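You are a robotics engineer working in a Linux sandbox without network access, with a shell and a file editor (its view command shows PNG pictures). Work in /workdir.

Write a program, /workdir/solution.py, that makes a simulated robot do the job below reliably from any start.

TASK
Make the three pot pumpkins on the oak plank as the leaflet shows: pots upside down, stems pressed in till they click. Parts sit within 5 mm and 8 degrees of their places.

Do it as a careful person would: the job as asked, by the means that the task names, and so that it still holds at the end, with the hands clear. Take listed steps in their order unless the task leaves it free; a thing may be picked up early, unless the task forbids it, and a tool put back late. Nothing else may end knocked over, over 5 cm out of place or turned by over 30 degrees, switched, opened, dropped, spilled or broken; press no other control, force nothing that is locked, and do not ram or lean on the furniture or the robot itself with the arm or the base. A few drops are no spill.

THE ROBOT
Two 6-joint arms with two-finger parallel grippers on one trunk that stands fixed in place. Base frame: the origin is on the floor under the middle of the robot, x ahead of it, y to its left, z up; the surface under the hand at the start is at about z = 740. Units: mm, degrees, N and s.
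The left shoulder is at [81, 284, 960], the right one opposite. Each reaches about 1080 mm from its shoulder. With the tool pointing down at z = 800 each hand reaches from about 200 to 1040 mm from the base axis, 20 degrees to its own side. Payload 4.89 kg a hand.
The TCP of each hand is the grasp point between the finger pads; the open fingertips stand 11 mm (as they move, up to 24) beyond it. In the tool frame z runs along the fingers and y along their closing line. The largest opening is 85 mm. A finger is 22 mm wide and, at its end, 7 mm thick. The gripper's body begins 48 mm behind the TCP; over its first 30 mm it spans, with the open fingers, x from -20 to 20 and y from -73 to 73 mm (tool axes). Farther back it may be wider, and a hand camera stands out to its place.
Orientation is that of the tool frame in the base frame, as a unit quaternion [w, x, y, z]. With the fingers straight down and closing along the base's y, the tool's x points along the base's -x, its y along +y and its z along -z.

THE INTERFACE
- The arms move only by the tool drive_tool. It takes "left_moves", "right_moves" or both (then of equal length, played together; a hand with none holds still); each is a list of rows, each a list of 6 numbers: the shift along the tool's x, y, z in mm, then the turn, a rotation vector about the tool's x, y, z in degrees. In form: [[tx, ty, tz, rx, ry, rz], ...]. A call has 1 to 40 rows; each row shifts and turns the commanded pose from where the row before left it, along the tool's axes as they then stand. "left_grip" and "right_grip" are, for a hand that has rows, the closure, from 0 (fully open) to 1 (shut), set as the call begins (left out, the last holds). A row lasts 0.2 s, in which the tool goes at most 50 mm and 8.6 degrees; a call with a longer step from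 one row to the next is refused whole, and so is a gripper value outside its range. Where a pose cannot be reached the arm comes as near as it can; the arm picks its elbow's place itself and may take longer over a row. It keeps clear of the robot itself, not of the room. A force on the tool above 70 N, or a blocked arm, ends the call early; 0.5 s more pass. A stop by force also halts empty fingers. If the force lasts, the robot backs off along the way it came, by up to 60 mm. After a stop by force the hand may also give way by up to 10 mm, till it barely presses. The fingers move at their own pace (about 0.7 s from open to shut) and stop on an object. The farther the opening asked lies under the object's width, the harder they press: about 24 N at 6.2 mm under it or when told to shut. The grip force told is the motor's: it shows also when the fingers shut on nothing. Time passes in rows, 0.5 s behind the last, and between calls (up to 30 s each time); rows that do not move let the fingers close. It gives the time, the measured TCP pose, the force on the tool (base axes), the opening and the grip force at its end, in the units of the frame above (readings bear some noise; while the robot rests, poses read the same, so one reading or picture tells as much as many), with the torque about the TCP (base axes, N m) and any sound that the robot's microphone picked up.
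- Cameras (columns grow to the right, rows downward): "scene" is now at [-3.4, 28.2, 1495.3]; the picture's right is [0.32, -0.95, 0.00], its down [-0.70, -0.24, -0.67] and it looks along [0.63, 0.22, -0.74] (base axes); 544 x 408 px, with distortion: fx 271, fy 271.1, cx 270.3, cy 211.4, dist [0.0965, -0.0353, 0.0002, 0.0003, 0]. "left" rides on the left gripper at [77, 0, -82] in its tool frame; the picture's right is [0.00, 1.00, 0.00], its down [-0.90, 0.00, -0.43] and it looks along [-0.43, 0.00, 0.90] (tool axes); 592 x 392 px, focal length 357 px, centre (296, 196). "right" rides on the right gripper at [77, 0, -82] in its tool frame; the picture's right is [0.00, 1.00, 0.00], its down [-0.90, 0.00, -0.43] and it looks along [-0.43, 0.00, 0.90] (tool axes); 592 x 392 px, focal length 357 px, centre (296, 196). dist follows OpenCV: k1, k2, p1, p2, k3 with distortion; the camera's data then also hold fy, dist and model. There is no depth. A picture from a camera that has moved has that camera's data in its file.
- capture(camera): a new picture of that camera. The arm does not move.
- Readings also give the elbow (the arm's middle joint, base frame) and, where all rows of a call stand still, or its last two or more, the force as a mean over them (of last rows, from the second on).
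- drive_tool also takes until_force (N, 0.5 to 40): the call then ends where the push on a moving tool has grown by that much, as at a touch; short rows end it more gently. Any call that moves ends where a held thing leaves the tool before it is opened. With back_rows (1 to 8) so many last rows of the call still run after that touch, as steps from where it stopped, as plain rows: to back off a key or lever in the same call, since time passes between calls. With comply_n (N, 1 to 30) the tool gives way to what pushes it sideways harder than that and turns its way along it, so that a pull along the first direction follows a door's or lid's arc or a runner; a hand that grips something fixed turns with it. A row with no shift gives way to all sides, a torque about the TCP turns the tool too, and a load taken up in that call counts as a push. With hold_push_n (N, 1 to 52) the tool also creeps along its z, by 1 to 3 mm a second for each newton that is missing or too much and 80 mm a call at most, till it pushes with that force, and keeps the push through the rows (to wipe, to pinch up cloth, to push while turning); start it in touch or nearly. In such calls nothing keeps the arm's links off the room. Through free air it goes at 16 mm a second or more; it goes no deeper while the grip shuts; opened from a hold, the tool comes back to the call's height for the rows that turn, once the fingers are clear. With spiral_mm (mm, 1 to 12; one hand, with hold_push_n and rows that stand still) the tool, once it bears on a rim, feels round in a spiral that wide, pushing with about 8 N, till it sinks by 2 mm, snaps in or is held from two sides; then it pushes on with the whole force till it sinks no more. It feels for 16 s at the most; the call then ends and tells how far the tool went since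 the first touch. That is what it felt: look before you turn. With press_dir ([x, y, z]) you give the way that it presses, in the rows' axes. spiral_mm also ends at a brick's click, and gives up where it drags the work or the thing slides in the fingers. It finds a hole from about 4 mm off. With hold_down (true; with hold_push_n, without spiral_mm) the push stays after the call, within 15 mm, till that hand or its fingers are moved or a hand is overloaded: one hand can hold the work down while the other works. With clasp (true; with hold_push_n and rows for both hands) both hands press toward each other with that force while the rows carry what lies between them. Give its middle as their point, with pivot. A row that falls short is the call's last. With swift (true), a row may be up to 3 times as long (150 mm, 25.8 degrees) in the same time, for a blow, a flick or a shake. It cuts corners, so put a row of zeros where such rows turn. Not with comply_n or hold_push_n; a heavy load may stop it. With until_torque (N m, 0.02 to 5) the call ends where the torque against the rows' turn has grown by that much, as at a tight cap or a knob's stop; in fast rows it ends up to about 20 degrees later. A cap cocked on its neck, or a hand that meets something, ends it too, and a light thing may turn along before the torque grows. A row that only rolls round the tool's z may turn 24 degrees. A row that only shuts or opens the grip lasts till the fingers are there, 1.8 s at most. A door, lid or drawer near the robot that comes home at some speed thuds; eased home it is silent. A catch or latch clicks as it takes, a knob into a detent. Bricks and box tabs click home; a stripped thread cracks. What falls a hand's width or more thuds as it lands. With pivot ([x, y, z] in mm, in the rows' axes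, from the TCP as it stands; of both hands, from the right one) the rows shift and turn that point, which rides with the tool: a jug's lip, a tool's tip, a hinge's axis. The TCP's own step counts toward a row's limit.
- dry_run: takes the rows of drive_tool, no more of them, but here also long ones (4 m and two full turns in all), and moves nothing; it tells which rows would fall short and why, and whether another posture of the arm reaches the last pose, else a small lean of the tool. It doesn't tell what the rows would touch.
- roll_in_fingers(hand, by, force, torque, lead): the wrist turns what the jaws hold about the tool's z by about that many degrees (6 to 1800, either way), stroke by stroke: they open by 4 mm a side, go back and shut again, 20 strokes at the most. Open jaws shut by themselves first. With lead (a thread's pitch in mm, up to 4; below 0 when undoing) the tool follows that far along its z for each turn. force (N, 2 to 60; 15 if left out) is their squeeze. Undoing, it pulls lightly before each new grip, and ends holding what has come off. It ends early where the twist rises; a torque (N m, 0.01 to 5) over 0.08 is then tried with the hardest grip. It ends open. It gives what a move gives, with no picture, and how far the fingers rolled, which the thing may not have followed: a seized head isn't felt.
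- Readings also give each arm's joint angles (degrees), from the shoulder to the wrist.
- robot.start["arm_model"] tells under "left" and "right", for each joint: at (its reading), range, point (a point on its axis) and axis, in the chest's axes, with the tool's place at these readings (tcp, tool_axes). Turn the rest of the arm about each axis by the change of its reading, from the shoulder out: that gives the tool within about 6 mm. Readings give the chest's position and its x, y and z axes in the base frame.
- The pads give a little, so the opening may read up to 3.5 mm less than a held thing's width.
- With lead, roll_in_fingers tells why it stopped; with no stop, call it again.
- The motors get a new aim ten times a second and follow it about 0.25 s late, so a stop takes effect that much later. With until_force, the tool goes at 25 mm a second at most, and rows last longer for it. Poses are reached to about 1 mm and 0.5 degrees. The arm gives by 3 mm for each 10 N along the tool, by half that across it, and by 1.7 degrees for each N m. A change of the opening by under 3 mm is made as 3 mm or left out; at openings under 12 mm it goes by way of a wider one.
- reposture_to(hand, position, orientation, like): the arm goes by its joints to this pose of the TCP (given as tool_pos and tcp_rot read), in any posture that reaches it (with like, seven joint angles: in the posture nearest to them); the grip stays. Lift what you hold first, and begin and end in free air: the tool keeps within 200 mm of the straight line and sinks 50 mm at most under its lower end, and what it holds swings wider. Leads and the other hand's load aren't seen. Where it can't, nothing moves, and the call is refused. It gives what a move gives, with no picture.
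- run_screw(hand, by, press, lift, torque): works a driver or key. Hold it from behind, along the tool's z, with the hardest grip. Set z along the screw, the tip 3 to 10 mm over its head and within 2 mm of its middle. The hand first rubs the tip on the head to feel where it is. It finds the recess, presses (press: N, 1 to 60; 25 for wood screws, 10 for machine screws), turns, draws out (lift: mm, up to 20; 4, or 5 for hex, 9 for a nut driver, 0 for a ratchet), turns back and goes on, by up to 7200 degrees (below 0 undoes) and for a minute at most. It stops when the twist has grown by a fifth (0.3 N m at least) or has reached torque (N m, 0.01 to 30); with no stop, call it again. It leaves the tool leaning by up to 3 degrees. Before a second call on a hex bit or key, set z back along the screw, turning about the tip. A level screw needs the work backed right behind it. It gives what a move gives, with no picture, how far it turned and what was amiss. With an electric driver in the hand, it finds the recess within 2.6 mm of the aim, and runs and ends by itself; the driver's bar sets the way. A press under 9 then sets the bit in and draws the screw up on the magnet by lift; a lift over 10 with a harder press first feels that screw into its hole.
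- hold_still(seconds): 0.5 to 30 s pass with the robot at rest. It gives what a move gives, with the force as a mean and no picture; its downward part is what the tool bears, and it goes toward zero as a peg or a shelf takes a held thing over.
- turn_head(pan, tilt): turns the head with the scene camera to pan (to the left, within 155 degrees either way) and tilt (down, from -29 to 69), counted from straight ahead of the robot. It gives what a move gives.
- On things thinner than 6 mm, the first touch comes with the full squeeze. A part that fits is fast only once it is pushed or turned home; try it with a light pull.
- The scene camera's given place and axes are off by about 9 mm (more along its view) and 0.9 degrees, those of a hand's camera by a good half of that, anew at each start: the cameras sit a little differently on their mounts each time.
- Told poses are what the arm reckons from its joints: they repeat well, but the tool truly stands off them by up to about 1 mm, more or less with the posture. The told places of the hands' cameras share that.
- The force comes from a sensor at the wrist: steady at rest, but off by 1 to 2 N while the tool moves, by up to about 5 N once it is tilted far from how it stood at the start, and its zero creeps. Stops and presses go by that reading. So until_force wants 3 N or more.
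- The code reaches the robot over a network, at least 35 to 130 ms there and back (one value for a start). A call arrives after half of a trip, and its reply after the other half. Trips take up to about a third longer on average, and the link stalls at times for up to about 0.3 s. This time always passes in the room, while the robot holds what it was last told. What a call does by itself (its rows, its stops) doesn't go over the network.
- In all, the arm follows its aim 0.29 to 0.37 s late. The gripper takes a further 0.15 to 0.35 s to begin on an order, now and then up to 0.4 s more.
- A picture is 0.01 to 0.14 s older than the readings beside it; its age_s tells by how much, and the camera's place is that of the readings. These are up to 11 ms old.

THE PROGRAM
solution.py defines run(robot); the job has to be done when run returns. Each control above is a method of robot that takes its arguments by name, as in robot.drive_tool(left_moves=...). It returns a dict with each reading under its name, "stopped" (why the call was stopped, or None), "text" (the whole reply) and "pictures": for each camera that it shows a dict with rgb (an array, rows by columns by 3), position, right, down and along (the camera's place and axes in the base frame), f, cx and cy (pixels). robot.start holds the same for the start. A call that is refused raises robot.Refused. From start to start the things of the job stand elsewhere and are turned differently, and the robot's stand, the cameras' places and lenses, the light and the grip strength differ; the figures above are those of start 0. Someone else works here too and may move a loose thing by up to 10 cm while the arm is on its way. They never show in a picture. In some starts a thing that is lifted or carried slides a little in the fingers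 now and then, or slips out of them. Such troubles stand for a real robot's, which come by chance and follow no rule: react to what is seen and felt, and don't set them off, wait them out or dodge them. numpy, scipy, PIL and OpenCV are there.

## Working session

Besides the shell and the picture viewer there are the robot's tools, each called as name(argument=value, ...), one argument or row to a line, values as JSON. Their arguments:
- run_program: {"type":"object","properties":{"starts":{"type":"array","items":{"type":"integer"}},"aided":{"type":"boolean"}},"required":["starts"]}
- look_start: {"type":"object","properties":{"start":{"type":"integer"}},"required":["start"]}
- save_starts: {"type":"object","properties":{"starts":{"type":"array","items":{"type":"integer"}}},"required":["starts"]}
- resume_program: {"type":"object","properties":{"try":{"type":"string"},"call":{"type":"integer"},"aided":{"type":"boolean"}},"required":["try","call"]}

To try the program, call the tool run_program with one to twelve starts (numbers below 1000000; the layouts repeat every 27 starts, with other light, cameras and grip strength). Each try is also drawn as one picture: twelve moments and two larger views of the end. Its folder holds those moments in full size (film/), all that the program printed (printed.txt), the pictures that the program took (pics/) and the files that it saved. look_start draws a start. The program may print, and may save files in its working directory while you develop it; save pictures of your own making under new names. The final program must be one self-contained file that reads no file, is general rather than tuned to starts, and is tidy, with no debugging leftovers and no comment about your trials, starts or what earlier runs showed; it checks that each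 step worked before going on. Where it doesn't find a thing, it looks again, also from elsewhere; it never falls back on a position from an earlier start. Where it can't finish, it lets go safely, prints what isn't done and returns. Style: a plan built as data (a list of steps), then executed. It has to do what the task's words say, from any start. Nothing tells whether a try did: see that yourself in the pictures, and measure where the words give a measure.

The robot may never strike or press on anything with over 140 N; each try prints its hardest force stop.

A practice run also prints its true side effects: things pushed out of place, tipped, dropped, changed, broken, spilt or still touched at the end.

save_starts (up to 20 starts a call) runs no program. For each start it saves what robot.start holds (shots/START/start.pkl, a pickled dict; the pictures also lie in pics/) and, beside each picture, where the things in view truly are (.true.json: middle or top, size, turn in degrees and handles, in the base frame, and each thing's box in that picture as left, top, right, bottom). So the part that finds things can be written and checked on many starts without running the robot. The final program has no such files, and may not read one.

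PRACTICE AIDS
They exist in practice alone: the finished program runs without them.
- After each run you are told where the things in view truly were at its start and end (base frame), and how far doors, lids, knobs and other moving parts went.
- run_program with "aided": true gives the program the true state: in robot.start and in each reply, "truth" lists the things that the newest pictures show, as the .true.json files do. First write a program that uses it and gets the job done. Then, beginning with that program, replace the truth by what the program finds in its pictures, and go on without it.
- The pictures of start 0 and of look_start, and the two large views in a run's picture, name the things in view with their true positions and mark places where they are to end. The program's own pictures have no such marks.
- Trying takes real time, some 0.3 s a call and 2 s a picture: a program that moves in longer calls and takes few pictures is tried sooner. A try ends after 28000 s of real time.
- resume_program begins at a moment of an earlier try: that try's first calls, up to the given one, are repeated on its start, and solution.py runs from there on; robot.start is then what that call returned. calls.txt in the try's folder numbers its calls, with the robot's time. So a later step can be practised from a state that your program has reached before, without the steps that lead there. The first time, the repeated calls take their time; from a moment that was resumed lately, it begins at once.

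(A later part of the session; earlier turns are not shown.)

```bash
cd /workdir; cat dev/p6_plan.py dev/p7_work.py; cat dev/d_notes.py
```

```text
# ------------------------------------------------------------- the planner

STAND_OFF, HOVER, ROOMY = 55.0, 30.0, 4.0

# pick and place are poses of the tool; target is the part's pose at place; last tells that it is the goal;
# room is what the hand has to spare at the pick.
Leg = namedtuple("Leg", "arm grasp pick place target last room")


def resting_places(bench, thing):
    """Free poses on the board in which a part can wait for another grasp."""
    kind, board = thing.kind, bench.board
    balance = shift(*-np.clip(thing.shape.box.mean(0) * Y, 0, 1.3))
    poses = [board.spot(spot) @ turn(Z, spin) @ balance for spot in kind.stands for spin in range(0, kind.period or 1, 15)]
    on_side = kind.rests[-1]
    if not is_level(on_side, 15):
        up = thing.pose[2, :3]
        on_side = grounded(thing.shape, on_side @ turn(Z, heading(on_side[2]) - heading(up)))
        poses += [board.spot((x, y, BOARD_TOP)) @ turn(Z, azimuth) @ on_side
                  for x in range(-330, 10, 55 if kind.stands else 22) for y in (-35, 20) for azimuth in range(0, 360, 20)]
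    others = bench.placed(thing, board)
    return [T for T in poses if nearest(others, apply(T, thing.skin), 30.0).min() > (8 if is_level(T, 15) else 12)]


def crowding(room):
    """The cost of little room; where nothing else will do, the fingers may brush what is near."""
    return np.where(room < -2.5, np.inf, 0.5 * np.maximum(ROOMY - room, 0) + 6 * np.maximum(0.5 - room, 0))


class Planner:
    """Finds the cheapest chain of picks and places that takes a part to one of some goals.

    A node is a station (a pose of the part), an arm, a grasp and a turn of the part that makes no difference.
    All nodes are priced roughly at once; the room around the whole hand is checked when a chain uses them.
    """
    LEG_COST = 4.0

    def __init__(self, bench, thing, goals):
        self.bench, self.thing = bench, thing
        self.holder = next((arm for arm in bench.arms if arm.held is thing), None)
        self.grasps = list(thing.kind.grasps)
        if self.holder:
            self.grasps.append(self.holder.grasp._replace(tool=inv(self.holder.grip)))
        rests = resting_places(bench, thing)
        self.stations = np.array([thing.pose, *rests, *(T for T, _ in goals)])
        self.endings = np.r_[np.full(1 + len(rests), np.inf), [cost for _, cost in goals]]
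        if not goals:
            self.endings[1:] = 0
        seen_turn = np.array([is_level(T, 15) or not thing.kind.period or not goals for T in self.stations])
        self.may_finish = np.where(seen_turn, 0, np.inf)
        self.spins = np.array([turn(Z, spin) for spin in range(0, 360, thing.kind.period or 15)])
        self.tools = self.stations[:, None, None] @ (self.spins @ np.array([g.tool for g in self.grasps])[:, None])
        self.prices, rooms = self.price()
        for tool in thing.failed:
            self.prices[0] += 3 * (abs(self.tools[0] - tool).max(-2) < (0.2, 0.2, 0.2, 8)).all(-1)
        self.costs = self.prices + crowding(rooms)[:, None]
        self.checked = set()
        if self.holder:
            node = 0, bench.arms.index(self.holder), len(self.grasps) - 1, 0
            self.costs[0], self.costs[node] = np.inf, 0
            self.checked.add(node)

    def price(self):
        """What each node costs by reach, tilt and view, and the room at the corners of its hand."""
        tilt = np.degrees(np.arccos(np.clip(-self.tools[..., 2, 2], -1, 1)))
        sight = np.degrees(np.arcsin(self.tools[..., 2, :3] @ unit(MOUNT[:3, 3])))
        upright = (tilt < 78) & (sight > -25)
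        tools = self.tools[upright]
        strain, rooms = np.full((len(self.bench.arms), *tilt.shape), np.inf), np.zeros(tilt.shape)
        for arm, own in zip(self.bench.arms, strain):
            own[upright] = np.max([arm.strain(T) for T in (tools, tools @ shift(z=-STAND_OFF), shift(z=HOVER) @ tools)], 0)
        corners = np.array([hand_corners(round(grasp.width), round(grasp.opening)) for grasp in self.grasps])
        solids = self.bench.placed(self.thing) + self.bench.surroundings
        for station, usable in enumerate(np.isfinite(strain.min(0))):
            tools, points = self.tools[station][usable], corners[usable.nonzero()[0]]
            points = points @ tools[:, :3, :3].transpose(0, 2, 1) + tools[:, None, :3, 3]
            rooms[station][usable] = nearest(solids, points, ROOMY).min(1)
        return np.moveaxis(strain + (tilt / 50) ** 2 + np.maximum(1 - sight / 35, 0) ** 2, 0, 1), rooms

    def room(self, node):
        """The least room of the hand while it comes to a grasp, shuts and lifts."""
        station, side, grasp, spin = node
        arm, tool, grasp = self.bench.arms[side], self.tools[station, grasp, spin], self.grasps[grasp]
        others = self.bench.obstacles(arm, self.thing)
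        every = others + [(self.thing.shape, self.stations[station])]
        backed = np.array([tool @ shift(z=-back) for back in (0, 12, 28, STAND_OFF)])
        lifted = np.array([shift(z=rise) @ tool for rise in (0, 12, HOVER)])
        least = np.inf
        for tools, gap, solids in ((lifted[:1], grasp.width, others), (backed, grasp.opening, every),
                                   (lifted[1:], grasp.width, others), (backed[-1:], WIDEST, every)):
            if least > -2.5:
                least = min(least, arm.room(tools, gap, solids).min())
        return least

    def cheapest(self, costs):
        """The cheapest chain of up to four legs, as (station, arm, grasp) at each pick and place."""
        extra = self.LEG_COST + np.array([grasp.cost for grasp in self.grasps])
        stations = np.arange(len(costs))

        def leg_from(totals):
            picks = totals[:, None, None] + costs
            places = (picks.min(0) + extra + costs).reshape(len(costs), -1)
            sides, grasps = np.unravel_index(places.argmin(1), costs.shape[1:])
            return places.min(1), np.c_[picks.argmin(0)[sides, grasps], stations, sides, grasps]

        totals, legs, winner = np.where(stations == 0, 0, np.inf), [], (np.inf, None)
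        while len(legs) < 4 and totals.min() + self.LEG_COST < winner[0]:
            ends, last = leg_from(totals + self.may_finish)
            chain = [last[(ends + self.endings).argmin()]]
            for earlier in legs[::-1]:
                chain.insert(0, earlier[chain[0][0]])
            winner = min(winner, ((ends + self.endings).min(), chain), key=lambda pair: pair[0])
            totals, earlier = leg_from(totals)
            totals[0] = np.inf
            totals[np.isfinite(self.endings)] = np.inf
            legs.append(earlier)
        return winner[1]

    def legs(self):
        costs = self.costs.min(-1)
        while chain := self.cheapest(costs):
            nodes = [(station, side, grasp, self.costs[station, side, grasp].argmin())
                     for pick, place, side, grasp in chain for station in (pick, place)]
            fresh = [node for node in nodes if node not in self.checked]
            if not fresh:
                note("plan", self.thing.name, len(self.checked), [(n[0], "LR"[n[1]], n[2], round(float(self.costs[n]), 1), round(float(self.room(n)), 1), round(angle(self.tools[n[0], n[2], n[3]][:3, 2], -Z))) for n in np.array(nodes).tolist() for n in [tuple(n)]])  # DEV
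                return [self.leg(pick, place) for pick, place in zip(nodes[::2], nodes[1::2])]
            for node in fresh:
                self.checked.add(node)
                self.costs[node] = self.prices[node] + crowding(self.room(node))
                costs[node[:3]] = self.costs[node[:3]].min()
        raise Stuck(f"no grasp takes the {self.thing.name} to its place")

    def leg(self, pick, place):
        first, second = (self.tools[station, grasp, spin] for station, _, grasp, spin in (pick, place))
        target = second @ inv(first) @ self.stations[pick[0]]
        return Leg(self.bench.arms[pick[1]], self.grasps[pick[2]], first, second, target,
                   self.endings[place[0]] < np.inf, self.room(pick))


# ---------------------------------------------------------------- handling

CLEAR = 0.36
HARDEST_PUSH = 33.0


class Handler:
    """Picks, carries and places single parts, checking each move by sight and touch."""

    def __init__(self, bench):
        self.bench = bench

    def confirm(self, thing, view):
        """Checks in one view that a thing is still where it was, and refines its pose.

        A doubt is not raised twice for one place: the thing has been measured there again in between.
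        """
        result = self.bench.settle(thing, thing.pose, [view], 1.5, spin=1.5)
        note_fit("confirm", thing, result)  # DEV
        if result.points < 25:
            return True
        if result.edges > CLEAR and norm(result.pose[:3, 3] - thing.pose[:3, 3]) < 5:
            thing.pose = result.pose
            return True
        before, thing.doubted = thing.doubted, thing.middle
        return before is not None and norm(before - thing.middle) < 2.5

    def check_hold(self, arm, view):
        """Measures how the part sits in the fingers; gives how far it has slid."""
        thing, before = arm.held, arm.grip
        tip = shift(z=fingertip(arm.grasp.width) - 5)

        def tried(move):
            guess = view.tool @ move @ before
            return self.bench.judge(thing, guess, [view], (2, 0.7, 2, 1.5, 6, 2.5), view.tool[:3, :3], 6)

        result = tried(np.eye(4))
        note_fit("hold", thing, result, inv(view.tool) @ result.pose @ inv(before))  # DEV
        if result.edges < 1.5 * CLEAR:
            slid = max((tried(shift(x, 0, z) @ tip @ turn(Y, swing) @ inv(tip))
                        for x, z, swing in itertools.product((0, -7, 7), (0, -7, 7, 14), (0, -20, 20))),
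                       key=lambda other: other.edges * min(other.points / (0.7 * result.points + 1), 1))
            if slid.edges > 1.1 * result.edges: note_fit("hold wide", thing, slid, inv(view.tool) @ slid.pose @ inv(before))  # DEV
            result = slid if slid.edges > 1.25 * result.edges else result
        if result.edges > CLEAR and result.points > 15:
            arm.grip = inv(view.tool) @ result.pose
        return norm(arm.grip[:3, 3] - before[:3, 3]) + 0.5 * angle(arm.grip[:3, 2], before[:3, 2])

    def withdraw(self, arm, opening):
        """Opens the fingers and takes the hand back along them."""
        arm.held = None
        arm.open(opening)
        arm.slide(arm.aim @ shift(z=-STAND_OFF), 8)

    def pick(self, thing, leg):
        """Looks at a part from close by, grips it and lifts it."""
        bench, arm, grasp = self.bench, leg.arm, leg.grasp
        relative = inv(thing.pose) @ leg.pick
        thing.failed.append(leg.pick)
        bench.travel(arm, leg.pick @ shift(z=-STAND_OFF), WIDEST)
        if not self.confirm(thing, bench.capture(arm)):
            raise Mishap(f"the {thing.name} is not where it was")
        tool = thing.pose @ relative
        arm.slide(tool @ shift(z=-STAND_OFF + 2), gap=grasp.opening)
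        arm.open(grasp.opening)
        near = tool @ shift(z=-9)
        reached = (arm.drive(np.r_[straight(arm.aim, near, 9)[1:], straight(near, tool, 5)[1:]], until_force=6)
                   or norm(arm.tool[:3, 3] - tool[:3, 3]) < 2)
        if reached:
            arm.open(0)
        if not reached or not -5 < arm.gap - grasp.width < 4:
            self.withdraw(arm, min(grasp.opening + 4, WIDEST))
            raise Mishap(f"the fingers missed the {thing.name}")
        arm.held, arm.grasp = thing, grasp._replace(width=min(arm.gap + 1, WIDEST))
        arm.grip = inv(arm.tool) @ thing.pose
        arm.grip[1, 3] = inv(relative)[1, 3]
        arm.slide(shift(z=HOVER) @ arm.aim, 6)
        self.check_hold(arm, bench.capture(arm))
        thing.failed.pop()

    def hover(self, leg, support):
        """Brings the held part over its target and looks at both; gives the target, or None if the part has slid."""
        bench, arm, before = self.bench, leg.arm, support.pose
        bench.travel(arm, shift(z=HOVER) @ leg.place)
        view = bench.capture(arm)
        if self.check_hold(arm, view) > 4:
            return None
        if not self.confirm(support, view) and support is not bench.board:
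            raise Mishap(f"the {support.name} is not where it was")
        moved = support.pose @ inv(before) @ leg.target
        return pose(moved[:3, 3], leg.target[:3, :3])

    def lower(self, arm, target, beyond, allowed):
        """Lowers the held part to its target and a little beyond, till it touches; it may stop allowed mm short."""
        tool = target @ inv(arm.grip)
        free = max(8.0, 3 - arm.held.shape.box[0, 2])
        arm.slide(shift(z=HOVER - 2) @ tool, 6)
        tool = shift(*(arm.aim - arm.tool)[:3, 3]) @ tool
        heights = np.r_[np.arange(HOVER - 5, free, -4.0), np.linspace(free, -beyond, int((free + beyond) / 1.2) + 1)]
        arm.drive([shift(z=height) @ tool for height in heights], until_force=4.5)
        height = (arm.tool @ arm.grip - target)[2, 3]
        note("lowered", arm.held.name, round(height, 1))  # DEV
        if height > allowed:
            arm.slide(shift(z=HOVER - height) @ arm.aim, 6)
            raise Mishap(f"the {arm.held.name} met something on its way down")

    def set_down(self, arm, target):
        """Puts the held part down and lets go."""
        thing = arm.held
        self.lower(arm, target, 0.5 if isinstance(thing.shape, Sheet) else 2.0, 3.5)
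        thing.pose = target
        self.withdraw(arm, arm.grasp.opening)

    def press_home(self, arm, target):
        """Puts the held stem into its hole, pushes harder and harder till it clicks, eases off and lets go."""
        thing = arm.held
        self.lower(arm, target, 0.0, 7.5)
        touch, slack = arm.tool[2, 3], (arm.aim - arm.tool)[2, 3]
        for _ in range(12):
            arm.slide(shift(z=-2.5) @ arm.aim, 0.9)
            thing.clicked = any(sound in arm.reading["text"] for sound in ("snap", "click"))
            if thing.clicked or norm(arm.force) > HARDEST_PUSH or touch - arm.tool[2, 3] > 7:
                break
        note("pressed", thing.name, thing.clicked, arm.force, round(touch - arm.tool[2, 3], 1), (arm.tool @ arm.grip - target)[:3, 3])  # DEV
        arm.slide(shift(z=slack - (arm.aim - arm.tool)[2, 3]) @ arm.aim, 3)
        thing.pose = target
        self.withdraw(arm, arm.grasp.opening)

    def let_go(self):
        """Lowers whatever a hand still holds till it touches, and releases it."""
        for arm in self.bench.arms:
            if thing := arm.held:
                height = apply(arm.tool @ arm.grip, thing.skin)[:, 2].min() - TABLE
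                arm.slide(shift(z=-height) @ arm.aim, 3, until_force=4.5)
                thing.pose = arm.tool @ arm.grip
                self.withdraw(arm, arm.grasp.opening)

    def deliver(self, thing, goals, support, finish):
        """Takes a held part to a goal and finishes it there, or else sets it down on the board."""
        for _ in range(5):
            try:
                leg = Planner(self.bench, thing, goals).legs()[0]
                last = bool(leg.last and goals)
                target = self.hover(leg, support if last else self.bench.board)
                if target is not None:
                    return (finish if last else self.set_down)(leg.arm, target)
            except (Mishap, Stuck) as trouble:
                note("mishap in hand:", trouble)  # DEV
                if not any(arm.held for arm in self.bench.arms):
                    raise
                goals = []
        self.let_go()


# ---------------------------------------------------------------- the plan

# picture: the leaflet's step; boss: counted from the plank's end with the largest one; turn: against the plank.
Step = namedtuple("Step", "picture action part boss turn", defaults=(0,))

PLAN = [
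    Step(2, "set_down", "large pot", 0),
    Step(2, "set_down", "middle pot", 1),
    Step(2, "set_down", "little pot", 2),
    Step(3, "set_down", "first collar", 0),
    Step(3, "set_down", "second collar", 1),
    Step(3, "set_down", "third collar", 2),
    Step(4, "set_down", "green leaf", 0, turn=150),
    Step(4, "set_down", "yellow leaf", 1, turn=200),
    Step(4, "set_down", "red leaf", 2, turn=165),
    Step(5, "press_home", "birch stem", 0),
    Step(5, "press_home", "cork stem", 1),
    Step(5, "press_home", "knob stem", 2),
]
ATTEMPTS = 10


def beneath(step):
    """The steps whose parts lie under a step's part, from the pot upward."""
    return [other for other in PLAN if other.boss == step.boss and other.picture < step.picture]


class Builder:
    """Carries out the steps of the plan, each till the cameras confirm it."""

    def __init__(self, robot):
        self.bench = Bench(robot)
        self.things, self.handler, self.done = self.bench.things, Handler(self.bench), set()

    def support(self, step):
        """The thing that decides where a part belongs: its pot, or for a pot the plank."""
        return next((self.things[other.part] for other in beneath(step)), self.bench.plank)

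    def goal(self, step):
        T = self.bench.plank.spot(BOSS_SPOTS[step.boss]) @ shift(z=sum(KINDS[other.part].top for other in beneath(step)))
        if beneath(step):
            T[:2, 3] = self.support(step).pose[:2, 3]
        return T @ turn(Z, step.turn)

    def sits(self, step, millimetres=2.3, degrees=4.5):
        """Looks at a part afresh; tells whether it is in its place and, if it is a stem, has clicked."""
        thing = self.things[step.part]
        self.bench.find(thing)
        off = inv(self.goal(step)) @ thing.pose
        twisted = abs(wrap(heading(off[:, 0]), thing.kind.period)) if thing.kind.period else 0
        note("sits?", step.part, off[:3, 3], round(angle(off[:3, 2], Z), 1), round(twisted, 1))  # DEV
        return (norm(off[:2, 3]) < millimetres and abs(off[2, 3]) < millimetres + 0.7
                and max(angle(off[:3, 2], Z), twisted) < degrees and (thing.clicked or step.action == "set_down"))

    def prepare(self, step):
        """Measures what a part goes on, and puts that right first if it has left its place."""
        self.bench.find(self.support(step))
        for other in beneath(step)[-1:]:
            if not self.sits(other, 2.8, 5.5):
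                self.done.discard(other)
                self.carry_out(other)

    def carry_out(self, step, least_room=-np.inf):
        """Moves a part, grasp by grasp, till it sits; gives up at once if the hand has less room than asked."""
        thing, handler = self.things[step.part], self.handler
        drops = (0, 2, 4) if isinstance(thing.shape, Sheet) else (0,)
        self.prepare(step)
        if thing.pose is None:
            self.bench.find(thing)
        for _ in range(ATTEMPTS):
            goals = [(shift(z=drop) @ self.goal(step), 0.4 * drop) for drop in drops]
            leg = Planner(self.bench, thing, goals).legs()[0]
            if leg.room < least_room:
                raise Stuck(f"there is too little room round the {thing.name}")
            least_room, doubted = -np.inf, self.support(step).doubted
            try:
                handler.pick(thing, leg)
                handler.deliver(thing, goals, self.support(step), getattr(handler, step.action))
            except (Mishap, Stuck) as trouble:
                note("mishap:", trouble)  # DEV
                handler.let_go()
            if self.support(step).doubted is not doubted:
                self.prepare(step)
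            if self.sits(step, *((4.5, 7.5) if thing.clicked else ())):
                self.done.add(step)
                return
            if thing.clicked:
                break
        raise Stuck(f"the {thing.name} did not come to sit in its place")

    def build(self):
        """Goes through the leaflet's pictures in order; within one, a part that is hemmed in waits for the others."""
        for _, steps in itertools.groupby(PLAN, key=lambda step: step.picture):
            steps, trouble = list(steps), None
            for least_room, step in itertools.product((0.8, -np.inf, -np.inf), steps):
                try:
                    if step not in self.done and not self.things[step.part].clicked:
                        note("STEP", step, "call", _T["calls"])  # DEV
                        self.carry_out(step, least_room)
                except (Mishap, Stuck) as error:
                    note("postponed:", error)  # DEV
                    trouble = error
            if not self.done.issuperset(steps):
                raise trouble

    def clear_hands(self):
        self.handler.let_go()
        for arm in self.bench.arms:
            try:
                if not arm.at_home:
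                    self.bench.travel(arm, arm.home)
            except Stuck:
                arm.slide(shift(z=120) @ arm.aim, until_force=10)


def run(robot):
    robot = Counted(robot)  # DEV
    builder = Builder(robot)
    try:
        builder.bench.survey()
        builder.build()
    except (Stuck, Mishap, robot.Refused) as trouble:
        print(f"Stopped: {trouble}.")
    builder.clear_hands()
    left = [step.part for step in PLAN if step not in builder.done]
    print(f"Not done: {', '.join(left)}." if left else "The three pumpkins are made.")

import pickle, time, builtins
np.set_printoptions(precision=1, suppress=True, linewidth=200)
_LOG = open('log.txt', 'w')
_T = {'truth': {}, 'calls': 0, 't0': time.time()}
def note(*a): builtins.print(*a, file=_LOG, flush=True)
_TN={'plank':'oak display plank','board':'pumpkin parts board','large pot':'large pumpkin pot','middle pot':'middle pumpkin pot','little pot':'little pumpkin pot','green leaf':'green maple leaf','yellow leaf':'yellow maple leaf','red leaf':'red maple leaf','birch stem':'birch twig stem','cork stem':'cork stem','knob stem':'green knob stem'}
def note_fit(what, thing, r, change=None):
    s = f"{what} {thing.name} m={r.merit:.2f} e={r.edges:.2f} n={r.points}"
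    if r.pose is not None:
        c = apply(r.pose, thing.shape.box.mean(0) + (1.2 * X if 'birch' in thing.name else 0)); s += f" at {c} tilt {angle(r.pose[:3,2],Z):.0f} yaw {heading(r.pose[:,0]):.0f}"
        ts = _T['truth'].get(_TN.get(thing.name, 'burlap collar'))
        if ts:
            t = min(ts, key=lambda t: norm(c - t['centre'])); s += f" ERR {c - t['centre']} true tilt {t['tilt']} yaw {t['yaw']}"
    if change is not None: s += f" change {untwist(change)}"
    note(s)
def note_drive(arm, way, options):
    o = arm.reading; h = arm.name
    extra = [l for l in o['text'].split('\n') if not l.startswith(('left', 'right', 'clock', 'chest', 'head', 'stopped', 'truth'))]
    note(f"  d{_T['calls']} t={o['clock']} {h[0]} n={len(way)-1} to {way[-1][:3,3]} err {np.array(o[h+'_tool_pos'])-way[-1][:3,3]} F {o[h+'_contact_force']} gap {o[h+'_finger_gap']} {o[h+'_grasp_force']}",
         {k[-5:]: round(v, 2) if isinstance(v, float) else v for k, v in options.items()}, (o['stopped'] or '')[:90], extra or '')
def note_view(bench, view):
    n = _T['views'] = _T.get('views', -1) + 1; o = _T['capture']
    for t in o.get('truth') or []: _T['truth'][t['name']] = [t] if t['name'] != 'burlap collar' else [u for u in o['truth'] if u['name'] == t['name']]
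    pickle.dump(dict(picture=o['pictures'][view.arm.name], arm=view.arm.name, gap=view.gap, truth=o.get('truth'), correction=view.arm.correction,
                     held=view.arm.held and view.arm.held.name, grip=view.arm.grip, poses={k: t.pose for k, t in bench.things.items()}), open(f'v{n:03d}.pkl', 'wb'))
    note(f"  v{n} call {_T['calls']} real {time.time()-_T['t0']:.0f}")
class Counted:
    def __init__(s, robot): s.r = robot; s.start = robot.start; s.Refused = robot.Refused
    def __getattr__(s, k):
        def call(**a):
            o = getattr(s.r, k)(**a); _T['calls'] += 1; _T[k] = o
            return o
        return call
```

```bash
cd /workdir; cat dev/ln.sh dev/lg.sh; ls runs | tail -20; dev/ln.sh 015 59 780 840
```

```text
#!/bin/bash
# ln.sh run start from to [d]
sed -n "$3,$4p" /workdir/runs/$1_start$2/log.txt | grep -v "^    try" | if [ "$5" = d ]; then cat; else grep -v "^  d[0-9]" ; fi | awk '/^  v[0-9]/{v=$1;next}{print (v?v" ":"")$0; v=""}' | sed -E 's/ +/ /g; s/\[ /[/g; s/ \]/]/g; s/true tilt/T/; s/stopped in row/STOP/; s/the force on the tool changed by as much.*//; s/'"'"'//g; s/ m=[0-9.]* / /; s/ t=[0-9.]+ / /; s/\{_grip: ([0-9.]+)\}/g\1/; s/\{\}//' | cut -c1-170
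#!/bin/bash
# lg.sh run start from-pattern lines [d]  : compact log
f=/workdir/runs/$1_start$2/log.txt
sed -n "/$3/,\$p" $f | grep -v "^    try" | if [ "$5" = d ]; then cat; else grep -v "^  d[0-9]" ; fi | awk '/^  v[0-9]/{v=$1;next}{print (v?v" ":"")$0; v=""}' | sed -E 's/ +/ /g; s/\[ /[/g; s/ \]/]/g; s/true tilt/T/; s/stopped in row/STOP/; s/the force on the tool changed by as much.*//; s/'"'"'//g' | cut -c1-190 | head -$4
010_start53
011_start27
011_start34
011_start46
011_start49
012_start27
012_start34
012_start43
012_start53
013_start34
014_start34
015_start54
015_start55
015_start56
015_start57
015_start58
015_start59
015_start60
015_start61
015_start62
confirm large pot e=0.58 n=71 at [997. 178.1 798.7] tilt 0 yaw -0 ERR [0. 0.1 -0.3] T 0 yaw 3.0
lowered birch stem 3.5
pressed birch stem True [-2.2 -1.6 17.6] 1.6 [0.5 -0.7 2.]
v160 measure birch stem e=0.58 n=435 at [997.2 177.1 863.2] tilt 0 yaw -90 ERR [0.2 0.1 0.2] T 0 yaw -91.0
search near birch stem e=0.28 n=504 at [1088.6 207.1 756.4] tilt 83 yaw -118 ERR [91.6 30.1 -106.6] T 0 yaw -91.0
v164 measure birch stem e=0.57 n=438 at [997.1 177.2 863.5] tilt 0 yaw -90 ERR [0.1 0.2 0.5] T 0 yaw -91.0
search near birch stem e=0.24 n=462 at [1116. 238.4 754.1] tilt 92 yaw -40 ERR [119. 61.4 -108.9] T 0 yaw -91.0
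```

```bash
cd /workdir; dev/ln.sh 015 62 805 860; cat dev/ov.py; cat dev/lib2.py
```

```text
v166 hold knob stem e=0.78 n=53 at [947.9 173.1 865.7] tilt 1 yaw -29 ERR [-0.1 1.1 2.7] T 4 yaw 141.0 change [-0.1 -0. -0.5 -0.3 0.1 -1.4]
confirm little pot e=0.56 n=18 at [948.4 172.9 789.6] tilt 0 yaw -60 ERR [-0.6 -0.1 2.6] T 0 yaw -45.0
lowered knob stem 3.6
pressed knob stem True [-3.2 1.2 21.7] 1.9 [0.9 0.7 1.8]
v168 measure knob stem e=0.73 n=153 at [948.1 173. 836.6] tilt 1 yaw -30 ERR [0.1 -0. 2.6] T 0 yaw 141.0
search near knob stem e=0.32 n=161 at [1036.8 287. 754.7] tilt 95 yaw 79 ERR [88.8 114. -79.3] T 0 yaw 141.0
v171 measure knob stem e=0.76 n=171 at [948.2 173. 836.] tilt 0 yaw -30 ERR [0.2 -0. 2.] T 0 yaw 141.0
sits? knob stem [0.1 -0.1 0.9] 0.0 0
# ov.py run:start:view:thing ...  overlay of the believed pose (held or placed)
exec(open('dev/lib2.py').read())
import sys
ims=[]; full='-f' in sys.argv
for a in sys.argv[1:]:
    if a[0]=='-': continue
    run,st,n,k=a.split(':'); b,arm,v=restore(f'runs/{run}_start{st}',int(n)); th=[t for t in b.things.values() if t.name.startswith(k)][0]
    T=v.tool@arm.grip if arm.held is th else th.pose
    sol=b.placed(th)+([(arm.held.shape,v.tool@arm.grip)] if arm.held not in (None,th) else [])
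    if T is None: im=v.rgb.copy()
    elif full:
        im=v.rgb.copy()
        for p in v.outline(th.shape,T,sol,4)[1]: cv2.circle(im,tuple(np.int32(p*16)),14,(0,255,255),-1,cv2.LINE_AA,4)
    else: im=overlay(v,[(th.shape,T)],size=400,pad=30,solids=sol,step=2.5)
    if T is not None:
        print(a,'agree',round(agreement(th.kind,T,[v],sol),2),[(c,len(ch),round(float(norm(np.median(ch,0))),2),round(heading(np.median(ch,0)))) for c,p in th.kind.colours for ch in [sample(v.chroma,v.project(apply(T,p)))[v.sees(apply(T,p),sol)]] if len(ch)])
    cv2.putText(im,a,(4,14),0,.45,(255,0,255)); ims.append(im)
sheet(ims,2 if full else 3)
import glob,os
PARTS_=sorted(os.path.basename(f)[:-3] for f in glob.glob('/workdir/dev/p[1-9]*.py')); exec(open('/workdir/dev/lib.py').read())
def note(*a): print(*a)
TN={'oak display plank':'plank','pumpkin parts board':'board','large pumpkin pot':'large pot','middle pumpkin pot':'middle pot','little pumpkin pot':'little pot','green maple leaf':'green leaf','yellow maple leaf':'yellow leaf','red maple leaf':'red leaf','birch twig stem':'birch stem','cork stem':'cork stem','green knob stem':'knob stem'}
class DA:
    def __init__(s,name): s.name=name; s.correction=np.eye(4); s.gap=85; s.held=None; s.cast=np.zeros(2)
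def loadrun(d,sel=None):
    arms={h:DA(h) for h in ('left','right')}; V={}
    for f in sorted(glob.glob(d+'/v*.pkl')):
        n=int(f[-7:-4])
        if sel is not None and n not in sel: continue
        o=pickle.load(open(f,'rb')); a=arms[o['arm']]; a.gap=o['gap']; a.correction=o['correction']; a.cast=o.get('cast',a.cast); v=View(o['picture'],a); v.o=o; v.n=n; V[n]=v
    if os.path.exists(d+'/he.pkl'):
        for h,c in pickle.load(open(d+'/he.pkl','rb')).items(): arms[h].correction=c
    return (list(V.values()) if sel is None else V),arms
def truth(V):
    out={}
    for v in V:
        for t in v.o['truth'] or []:
            if t['name'] in TN: out[TN[t['name']]]=t
    return out
SURV=sorted(glob.glob('/workdir/runs/010_*'))
def restore(d,n=-1):
    f=sorted(glob.glob(d+'/v*.pkl'))[n]; o=pickle.load(open(f,'rb')); st=int(d.split('start')[1])
    class R: start=pickle.load(open(f'shots/{st%27}/start.pkl','rb'))
    b=Bench(R)
    for k,T in o['poses'].items(): b.things[k].pose=T
    b.fence()
    for a in b.arms: a.aim=a.home
    arm=b.arms[o['arm']=='right']; arm.correction=o['correction']; arm.reading=dict(arm.reading); arm.reading[arm.name+'_finger_gap']=o['gap']
    v=View(o['picture'],arm); v.o=o; arm.aim=v.tool
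    q=Rotation.from_matrix(v.tool[:3,:3]).as_quat(); arm.reading[arm.name+'_tool_pos']=v.tool[:3,3]; arm.reading[arm.name+'_tcp_rot']=[q[3],*q[:3]]
    if o['held']: arm.held=b.things[o['held']]; arm.grip=o['grip']; arm.grasp=Grasp(inv(arm.grip),o['gap']+1,min(o['gap']+17,85),0)
    return b,arm,v
```

```bash
cd /workdir; grep -E "^measure (birch|knob|cork)" runs/015_start*/log.txt | grep -E " 8[3-7][0-9]\.[0-9]*\] tilt" | sed -E 's/ at .*//; s/runs.015_start//; s/\/log.txt:measure//' | tr '\n' ';'; echo; python3 dev/ov.py 015:59:157:birch 015:59:158:birch 015:59:159:birch 015:59:160:birch 015:62:167:knob 015:62:168:knob; tail -12 runs/015_start59/log.txt | cut -c1-200
```

```text
55 cork stem m=0.52 e=0.63 n=246;55 knob stem m=0.55 e=0.69 n=157;55 birch stem m=0.53 e=0.60 n=437;56 cork stem m=0.51 e=0.59 n=263;56 knob stem m=0.59 e=0.71 n=140;57 birch stem m=0.53 e=0.65 n=472;57 cork stem m=0.56 e=0.63 n=261;57 knob stem m=0.59 e=0.69 n=133;58 birch stem m=0.53 e=0.67 n=476;59 birch stem m=0.08 e=0.58 n=435;59 birch stem m=0.10 e=0.57 n=438;59 cork stem m=0.30 e=0.53 n=238;59 cork stem m=0.47 e=0.54 n=388;59 knob stem m=0.51 e=0.67 n=181;60 birch stem m=0.58 e=0.64 n=470;60 knob stem m=0.64 e=0.70 n=105;60 cork stem m=0.56 e=0.61 n=262;61 cork stem m=0.58 e=0.65 n=265;61 knob stem m=0.57 e=0.66 n=155;61 birch stem m=0.57 e=0.68 n=459;62 cork stem m=0.56 e=0.61 n=264;62 knob stem m=0.00 e=0.73 n=153;
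015:59:157:birch agree 0.89 [('beech', 3, 0.11, 84), ('bark', 12, 0.11, 83)]
015:59:158:birch agree 0.68 [('beech', 2, 0.17, 91), ('bark', 12, 0.07, 73)]
015:59:159:birch agree 0.04 [('beech', 2, 0.44, 107), ('bark', 12, 0.06, 69)]
015:59:160:birch agree 0.89 [('beech', 3, 0.13, 76), ('bark', 12, 0.12, 78)]
015:62:167:knob agree 0.84 [('walnut', 3, 0.66, 135), ('glaze', 12, 0.62, 136)]
015:62:168:knob agree 0.0 [('walnut', 3, 0.57, 121), ('glaze', 12, 0.63, 137)]
pressed knob stem True [-2.4 -0.5 17.7] 1.6 [0.7 1.4 1.1]
  d667 t=1728.3 r n=3 to [988.  -38.6 852.5] err [-0.3  0.5  4.7] F [-1.6, 0.5, 5.8] gap 32.1 26.3 {}  
  d668 t=1730.0 r n=1 to [988.  -38.6 852.5] err [-0.4  0.5  4.7] F [-2.0, -1.2, 2.1] gap 47.1 0.0 {'_grip': 0.44}  
  d669 t=1732.1 r n=7 to [954.  -72.1 879.9] err [-0.3 -0.2  2.7] F [-1.8, -1.4, 1.7] gap 47.1 0.0 {}  
  d670 t=1736.9 r n=20 to [951.6 -15.3 918.7] err [-0.6 -0.6  2.4] F [-0.1, -0.5, 0.4] gap 85.2 0.1 {'_grip': 0.0}  
  v215 call 671 real 3123
  d672 t=1740.1 r n=12 to [974.4 -70.1 918.7] err [-1.2 -0.1  2.9] F [-0.9, -0.2, 1.4] gap 85.2 0.0 {'_grip': 0.0}  
  d673 t=1741.4 r n=3 to [974.4 -70.1 918.7] err [ 0.3 -0.3 -1.1] F [-1.0, -0.3, 1.8] gap 85.2 0.0 {'_grip': 0.0}  
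  v216 call 674 real 3129
measure knob stem m=0.51 e=0.67 n=181 at [998.3 -27.6 834.3] tilt 0 yaw 45 ERR [-0.7  0.4  0.3] true tilt 0 yaw 146.0
sits? knob stem [-0.3 -0.4  0.6] 0.0 0
  d675 t=1746.3 r n=19 to [ 500. -560. 1120.] err [-0.1  0.3 -2. ] F [0.8, 0.9, 1.0] gap 85.2 0.1 {}  
```

View /workdir/pics/a.png

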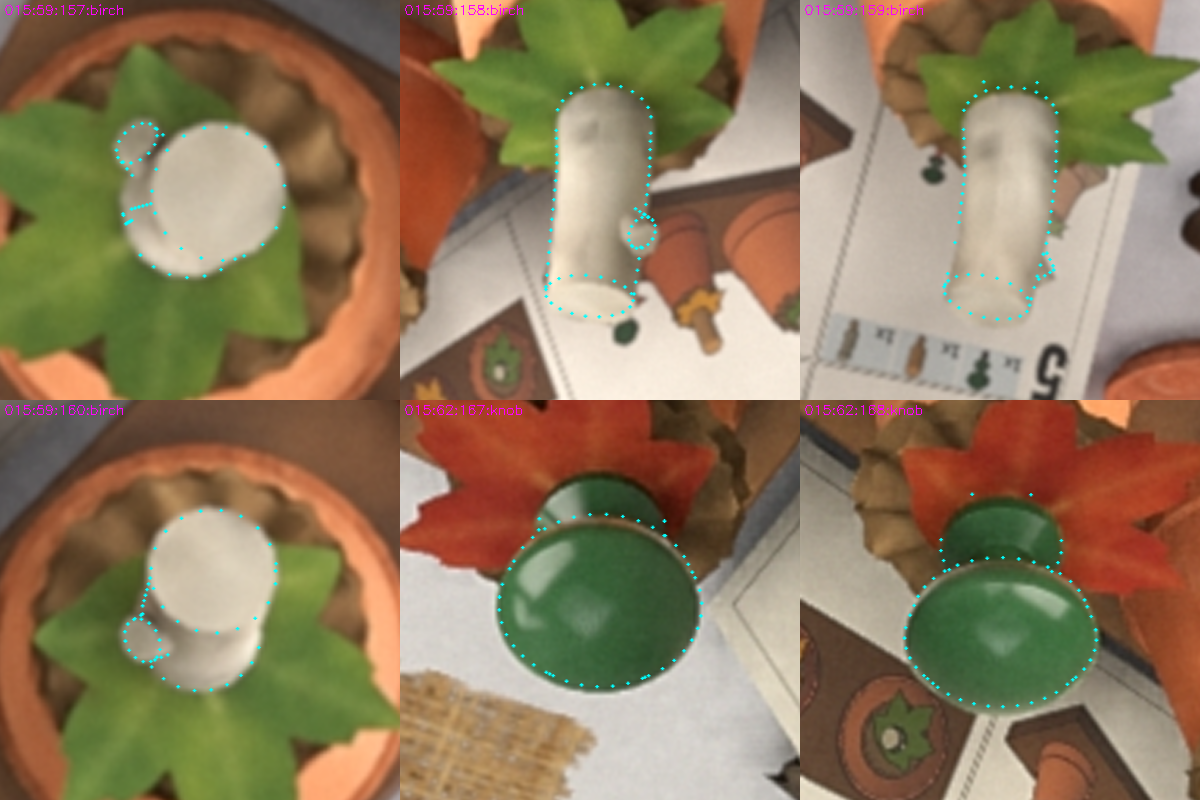

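```bash
cd /workdir; grep -nE "mishap|postponed" runs/015_start*/log.txt | sed -E 's/runs.015_start//; s/\/log.txt//' | cut -c1-120
```

```text
54:154:mishap in hand: the large pot met something on its way down
54:166:mishap in hand: the large pot met something on its way down
54:177:mishap in hand: the large pot met something on its way down
54:188:mishap in hand: the large pot met something on its way down
54:199:mishap in hand: the large pot met something on its way down
54:272:mishap in hand: the large pot met something on its way down
54:273:mishap in hand: no grasp takes the large pot to its place
54:274:mishap in hand: no grasp takes the large pot to its place
54:275:mishap in hand: no grasp takes the large pot to its place
54:276:mishap in hand: no grasp takes the large pot to its place
54:306:mishap in hand: the large pot met something on its way down
54:307:mishap in hand: no grasp takes the large pot to its place
54:308:mishap in hand: no grasp takes the large pot to its place
54:309:mishap in hand: no grasp takes the large pot to its place
54:310:mishap in hand: no grasp takes the large pot to its place
54:340:mishap in hand: the large pot met something on its way down
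54:341:mishap in hand: no grasp takes the large pot to its place
54:342:mishap in hand: no grasp takes the large pot to its place
54:343:mishap in hand: no grasp takes the large pot to its place
54:344:mishap in hand: no grasp takes the large pot to its place
54:408:mishap in hand: the middle pot met something on its way down
54:450:mishap in hand: the middle pot met something on its way down
54:487:mishap in hand: the middle pot met something on its way down
54:578:mishap in hand: the middle pot met something on its way down
54:579:mishap in hand: no grasp takes the middle pot to its place
54:580:mishap in hand: no grasp takes the middle pot to its place
54:581:mishap in hand: no grasp takes the middle pot to its place
54:582:mishap in hand: no grasp takes the middle pot to its place
54:672:mishap in hand: the little pot met something on its way down
54:673:mishap in hand: no grasp takes the little pot to its place
54:674:mishap in hand: no grasp takes the little pot to its place
54:675:mishap in hand: no grasp takes the little pot to its place
54:676:mishap in hand: no grasp takes the little pot to its place
54:804:mishap in hand: the first collar met something on its way down
54:805:mishap in hand: no grasp takes the first collar to its place
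54:806:mishap in hand: no grasp takes the first collar to its place
54:807:mishap in hand: no grasp takes the first collar to its place
54:966:mishap in hand: the yellow leaf met something on its way down
54:1005:mishap in hand: the yellow leaf met something on its way down
54:1016:mishap in hand: the yellow leaf met something on its way down
54:1030:mishap in hand: the yellow leaf met something on its way down
54:1040:mishap in hand: the yellow leaf met something on its way down
54:1071:mishap in hand: the yellow leaf met something on its way down
54:1086:mishap in hand: the yellow leaf met something on its way down
54:1096:mishap in hand: the yellow leaf met something on its way down
54:1106:mishap in hand: the yellow leaf met something on its way down
54:1126:mishap: the fingers missed the yellow leaf
54:1171:mishap in hand: the yellow leaf met something on its way down
54:1182:mishap in hand: the yellow leaf met something on its way down
54:1192:mishap in hand: the yellow leaf met something on its way down
54:1202:mishap in hand: the yellow leaf met something on its way down
54:1212:mishap in hand: the yellow leaf met something on its way down
54:1243:mishap in hand: the yellow leaf met something on its way down
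54:1254:mishap in hand: the yellow leaf met something on its way down
54:1264:mishap in hand: the yellow leaf met something on its way down
54:1274:mishap in hand: the yellow leaf met something on its way down
54:1285:mishap in hand: the yellow leaf met something on its way down
54:1345:mishap in hand: the yellow leaf met something on its way down
54:1356:mishap in hand: the yellow leaf met something on its way down
54:1366:mishap in hand: the yellow leaf met something on its way down
54:1376:mishap in hand: the yellow leaf met something on its way down
54:1386:mishap in hand: the yellow leaf met something on its way down
54:1417:mishap in hand: the yellow leaf met something on its way down
54:1427:mishap in hand: the yellow leaf met something on its way down
54:1437:mishap in hand: the yellow leaf met something on its way down
54:1447:mishap in hand: the yellow leaf met something on its way down
54:1457:mishap in hand: the yellow leaf met something on its way down
54:1487:mishap in hand: the yellow leaf met something on its way down
54:1497:mishap in hand: the yellow leaf met something on its way down
54:1507:mishap in hand: the yellow leaf met something on its way down
54:1517:mishap in hand: the yellow leaf met something on its way down
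54:1527:mishap in hand: the yellow leaf met something on its way down
54:1537:postponed: the yellow leaf did not come to sit in its place
54:1639:mishap in hand: the yellow leaf met something on its way down
54:1649:mishap in hand: the yellow leaf met something on its way down
54:1659:mishap in hand: the yellow leaf met something on its way down
54:1669:mishap in hand: the yellow leaf met something on its way down
54:1679:mishap in hand: the yellow leaf met something on its way down
54:1761:mishap in hand: the yellow leaf met something on its way down
54:1772:mishap in hand: the yellow leaf met something on its way down
54:1782:mishap in hand: the yellow leaf met something on its way down
54:1792:mishap in hand: the yellow leaf met something on its way down
54:1832:mishap: the fingers missed the yellow leaf
54:1866:mishap: the fingers missed the yellow leaf
54:1899:mishap: the fingers missed the yellow leaf
54:1932:mishap: the fingers missed the yellow leaf
54:1969:mishap in hand: the yellow leaf slipped out of the fingers
54:1970:mishap: the yellow leaf slipped out of the fingers
54:2147:postponed: the yellow leaf was not found
54:2336:postponed: the yellow leaf was not found
55:230:mishap: the little pot is not where it was
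55:552:mishap: the fingers missed the red leaf
55:699:postponed: there is too little room round the birch stem
56:554:postponed: there is too little room round the birch stem
56:640:mishap in hand: the knob stem met something on its way down
56:753:mishap in hand: the birch stem slipped out of the fingers
56:754:mishap: the birch stem slipped out of the fingers
57:642:mishap: the left hand found no free way
58:644:postponed: there is too little room round the cork stem
58:715:mishap: the fingers missed the cork stem
59:994:postponed: the birch stem was not found
59:1099:postponed: there is too little room round the knob stem
60:555:mishap in hand: the birch stem met something on its way down
60:598:mishap in hand: the birch stem met something on its way down
60:639:mishap in hand: the birch stem met something on its way down
60:681:mishap in hand: the birch stem met something on its way down
60:783:postponed: there is too little room round the cork stem
61:534:postponed: there is too little room round the birch stem
62:169:mishap: the middle pot is not where it was
62:212:mishap in hand: the middle pot met something on its way down
```

```bash
cd /workdir; echo ---55; dev/ln.sh 015 55 535 575 d; echo ---56; dev/ln.sh 015 56 596 660; echo ---57; dev/ln.sh 015 57 625 665
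```

```text
---55
measure little pot e=0.66 n=326 at [998.2 122.7 787.6] tilt 0 yaw -60 ERR [0.2 0.7 0.6] T 0 yaw 26.0
 d327 l n=12 to [973.6 148.3 914.9] err [-1. 1.4 1.9] F [0.0, 0.7, 0.1] gap 85.2 0.1 g0.0 
v112 d329 l n=12 to [954.1 96.5 907.2] err [-0.7 0.8 2.] F [-1.6, 0.5, 1.3] gap 85.2 0.0 g0.0 
v113 measure third collar e=0.58 n=291 at [999.2 122.7 820.] tilt 0 yaw -90 ERR [0.2 0.7 0.] T 0 yaw -91.0
sits? third collar [-0. 1. 1.2] 0.0 0.3
plan red leaf 43 [(0, L, 98, 1.5, 1.5, 25), (18, L, 98, 0.3, 8.7, 25), (18, L, 42, 0.2, 8.3, 20), (144, L, 42, 0.3, 5.6, 20)]
 d331 l n=28 to [856.3 -27.6 833.] err [-0.9 0.7 1.7] F [-0.5, 0.5, 0.9] gap 85.2 0.0 g0.0 
v114 confirm red leaf e=0.81 n=133 at [874.5 -27.9 765.3] tilt 0 yaw -91 ERR [0.5 0.1 -0.7] T 0 yaw -90.0
 d333 l n=1 to [857.4 -27.7 830.9] err [-0.8 0.2 1.9] F [-0.9, 0.5, 0.9] gap 73.2 0.4 g0.15 
 d334 l n=1 to [857.4 -27.7 830.9] err [-0.8 0.2 1.9] F [-0.8, 0.5, 0.9] gap 73.2 0.1 g0.15 
 d335 l n=14 to [879.9 -27.9 783.] err [-1.1 1.1 1.9] F [-0.9, -0.1, 0.6] gap 73.2 0.0 {force: 6} 
 d336 l n=1 to [879.9 -27.9 783.] err [2.4 3.8 9.7] F [4.2, 7.7, 12.1] gap 10.0 36.2 g1.0 
 d337 l n=1 to [879.9 -27.9 783.] err [2.5 3.6 9.5] F [-0.9, 0.2, 0.8] gap 76.8 0.1 g0.1 
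 d338 l n=7 to [856.6 -27.6 832.7] err [-1.3 0. 1.9] F [-0.9, 0.6, 0.3] gap 76.8 0.0  
mishap: the fingers missed the red leaf
 d339 l n=18 to [864.2 -10. 867.1] err [-0.2 0. 1.9] F [0.1, 0.1, -0.6] gap 85.2 0.2 g0.0 
v115 d341 l n=14 to [841.7 -46.9 862.] err [-0.8 -0.1 2.6] F [-0.9, 0.5, 0.5] gap 85.2 0.1 g0.0 
v116 measure red leaf e=0.17 n=263 at [873.5 -28. 765.] tilt 0 yaw -93 ERR [28.5 11. 2.] T 23 yaw -100.0
search near red leaf e=0.30 n=144 at [842.8 -42.8 751.5] tilt 6 yaw -162 ERR [-2.2 -3.8 -11.5] T 23 yaw -100.0
 d343 l n=20 to [848.1 -22.9 853.4] err [-0.4 0.1 2.] F [1.0, 0.3, -1.1] gap 85.2 0.0 g0.0 
v117 d345 l n=16 to [840.2 -42.8 855.4] err [-0.4 0.7 2.1] F [0.1, 0.3, 0.0] gap 85.2 0.1 g0.0 
v118 d347 l n=17 to [835.1 -29.4 854.3] err [-0.5 0.5 2.2] F [0.9, 0.2, -0.4] gap 85.2 0.1 g0.0 
v119 measure red leaf e=0.30 n=230 at [840.6 -43.6 752.5] tilt 12 yaw -161 ERR [-4.4 -4.6 -10.5] T 23 yaw -100.0
---56
v125 measure cork stem e=0.59 n=263 at [798.2 168.3 848.2] tilt 0 yaw -15 ERR [0.2 0.3 0.2] T 0 yaw 74.0
sits? cork stem [0.1 1.1 1.3] 0.0 0
STEP Step(picture=5, action=press_home, part=knob stem, boss=2, turn=0) call 380
v127 measure little pot e=0.53 n=286 at [797.3 73.3 787.6] tilt 0 yaw -30 ERR [-0.7 0.3 0.6] T 0 yaw -32.0
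v129 measure red leaf e=0.73 n=265 at [781.3 78.1 826.9] tilt 0 yaw 75 ERR [-0.7 1.1 -0.1] T 0 yaw 75.0
sits? red leaf [0.5 1.9 0.7] 0.0 0.1
plan knob stem 2 [(0, R, 29, 0.5, 3.2, 18), (256, R, 29, 1.4, 7.8, 60)]
v130 confirm knob stem e=0.77 n=76 at [701.6 -284.5 752.2] tilt 77 yaw 71 ERR [-0.4 -0.5 0.2] T 78 yaw -129.0
v131 hold knob stem e=0.71 n=48 at [702. -283.6 782.9] tilt 78 yaw 70 ERR [0. 0.4 0.9] T 78 yaw -125.0 change [1.9 -0.1 -1.1 0.1 -0.4 0.7]
plan knob stem 2 [(0, R, 56, 0.0, 3.0, 17), (256, R, 56, 1.5, 7.8, 60)]
v132 hold knob stem e=0.71 n=47 at [797.8 72.4 865.5] tilt 1 yaw -31 ERR [-1.2 -0.6 0.5] T 5 yaw 147.0 change [0.6 -0. -0.3 0.2 0.2 1.2]
confirm little pot e=0.70 n=21 at [796.1 73.2 787.5] tilt 0 yaw -30 ERR [-1.9 0.2 0.5] T 0 yaw -32.0
lowered knob stem 18.9
mishap in hand: the knob stem met something on its way down
plan knob stem 2 [(0, R, 56, 0.0, 2.9, 18), (165, R, 56, 0.9, 2.5, 18)]
v133 hold knob stem e=0.75 n=48 at [579.8 297.8 791.1] tilt 78 yaw -128 ERR [-1.2 -1.2 0.1] T 78 yaw 42.0 change [-0.2 0. 0.1 0.4 0.3 1.8]
confirm board e=0.63 n=29 at [616. 189.9 756.3] tilt 0 yaw -89 ERR [-0. -1.1 1.3] T 0 yaw -89.0
lowered knob stem 0.0
v135 measure knob stem e=0.60 n=219 at [580.5 299.9 761.8] tilt 77 yaw -126 ERR [-0.5 0.9 0.8] T 78 yaw 32.0
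sits? knob stem [-233.7 -214. -66.2] 77.2 0
plan knob stem 5 [(0, R, 29, 0.5, 3.4, 18), (256, R, 29, 1.4, 7.8, 60)]
---57
v130 measure birch stem e=0.65 n=472 at [794.7 186.9 862.9] tilt 0 yaw -91 ERR [-0.3 -0.1 -0.1] T 0 yaw -92.0
sits? birch stem [0.8 0.6 2.] 0.0 0.6
STEP Step(picture=5, action=press_home, part=cork stem, boss=1, turn=0) call 400
v132 measure middle pot e=0.60 n=237 at [793.9 77.7 793.7] tilt 0 yaw -61 ERR [-0.1 -0.3 0.7] T 0 yaw -53.0
v134 measure yellow leaf e=0.78 n=266 at [779.3 72. 838.7] tilt 0 yaw 109 ERR [-0.7 -0. -0.3] T 0 yaw 109.0
sits? yellow leaf [-0.6 0.8 1.4] 0.0 0.0
plan cork stem 9 [(0, L, 17, 2.3, 1.9, 40), (256, L, 17, 1.0, 6.8, 50)]
mishap: the left hand found no free way
v136 measure cork stem e=0.68 n=286 at [584.6 -367.6 750.9] tilt 91 yaw 3 ERR [-0.4 1.4 -0.1] T 90 yaw -88.0
sits? cork stem [447.3 -195.6 -86.4] 90.6 0
plan cork stem 11 [(0, L, 16, 1.7, 2.0, 41), (256, L, 16, 2.2, 6.8, 50)]
v137 confirm cork stem e=0.67 n=142 at [584.8 -368.5 751.] tilt 91 yaw 2 ERR [-0.2 0.5 0.] T 90 yaw -88.0
v138 hold cork stem e=0.70 n=85 at [585. -368.5 780.1] tilt 91 yaw -5 ERR [-0. 0.5 -0.9] T 90 yaw -88.0 change [-0.4 -0. 0.8 0.1 0.4 -0.2]
plan cork stem 7 [(0, L, 50, 0.0, 4.6, 40), (256, L, 50, 2.3, 6.0, 51)]
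v139 hold cork stem e=0.76 n=86 at [794.7 77.8 877.4] tilt 0 yaw -31 ERR [-0.3 -0.2 -0.6] T 1 yaw 60.0 change [-0.4 -0.1 0.3 -0. 0.4 0.1]
```

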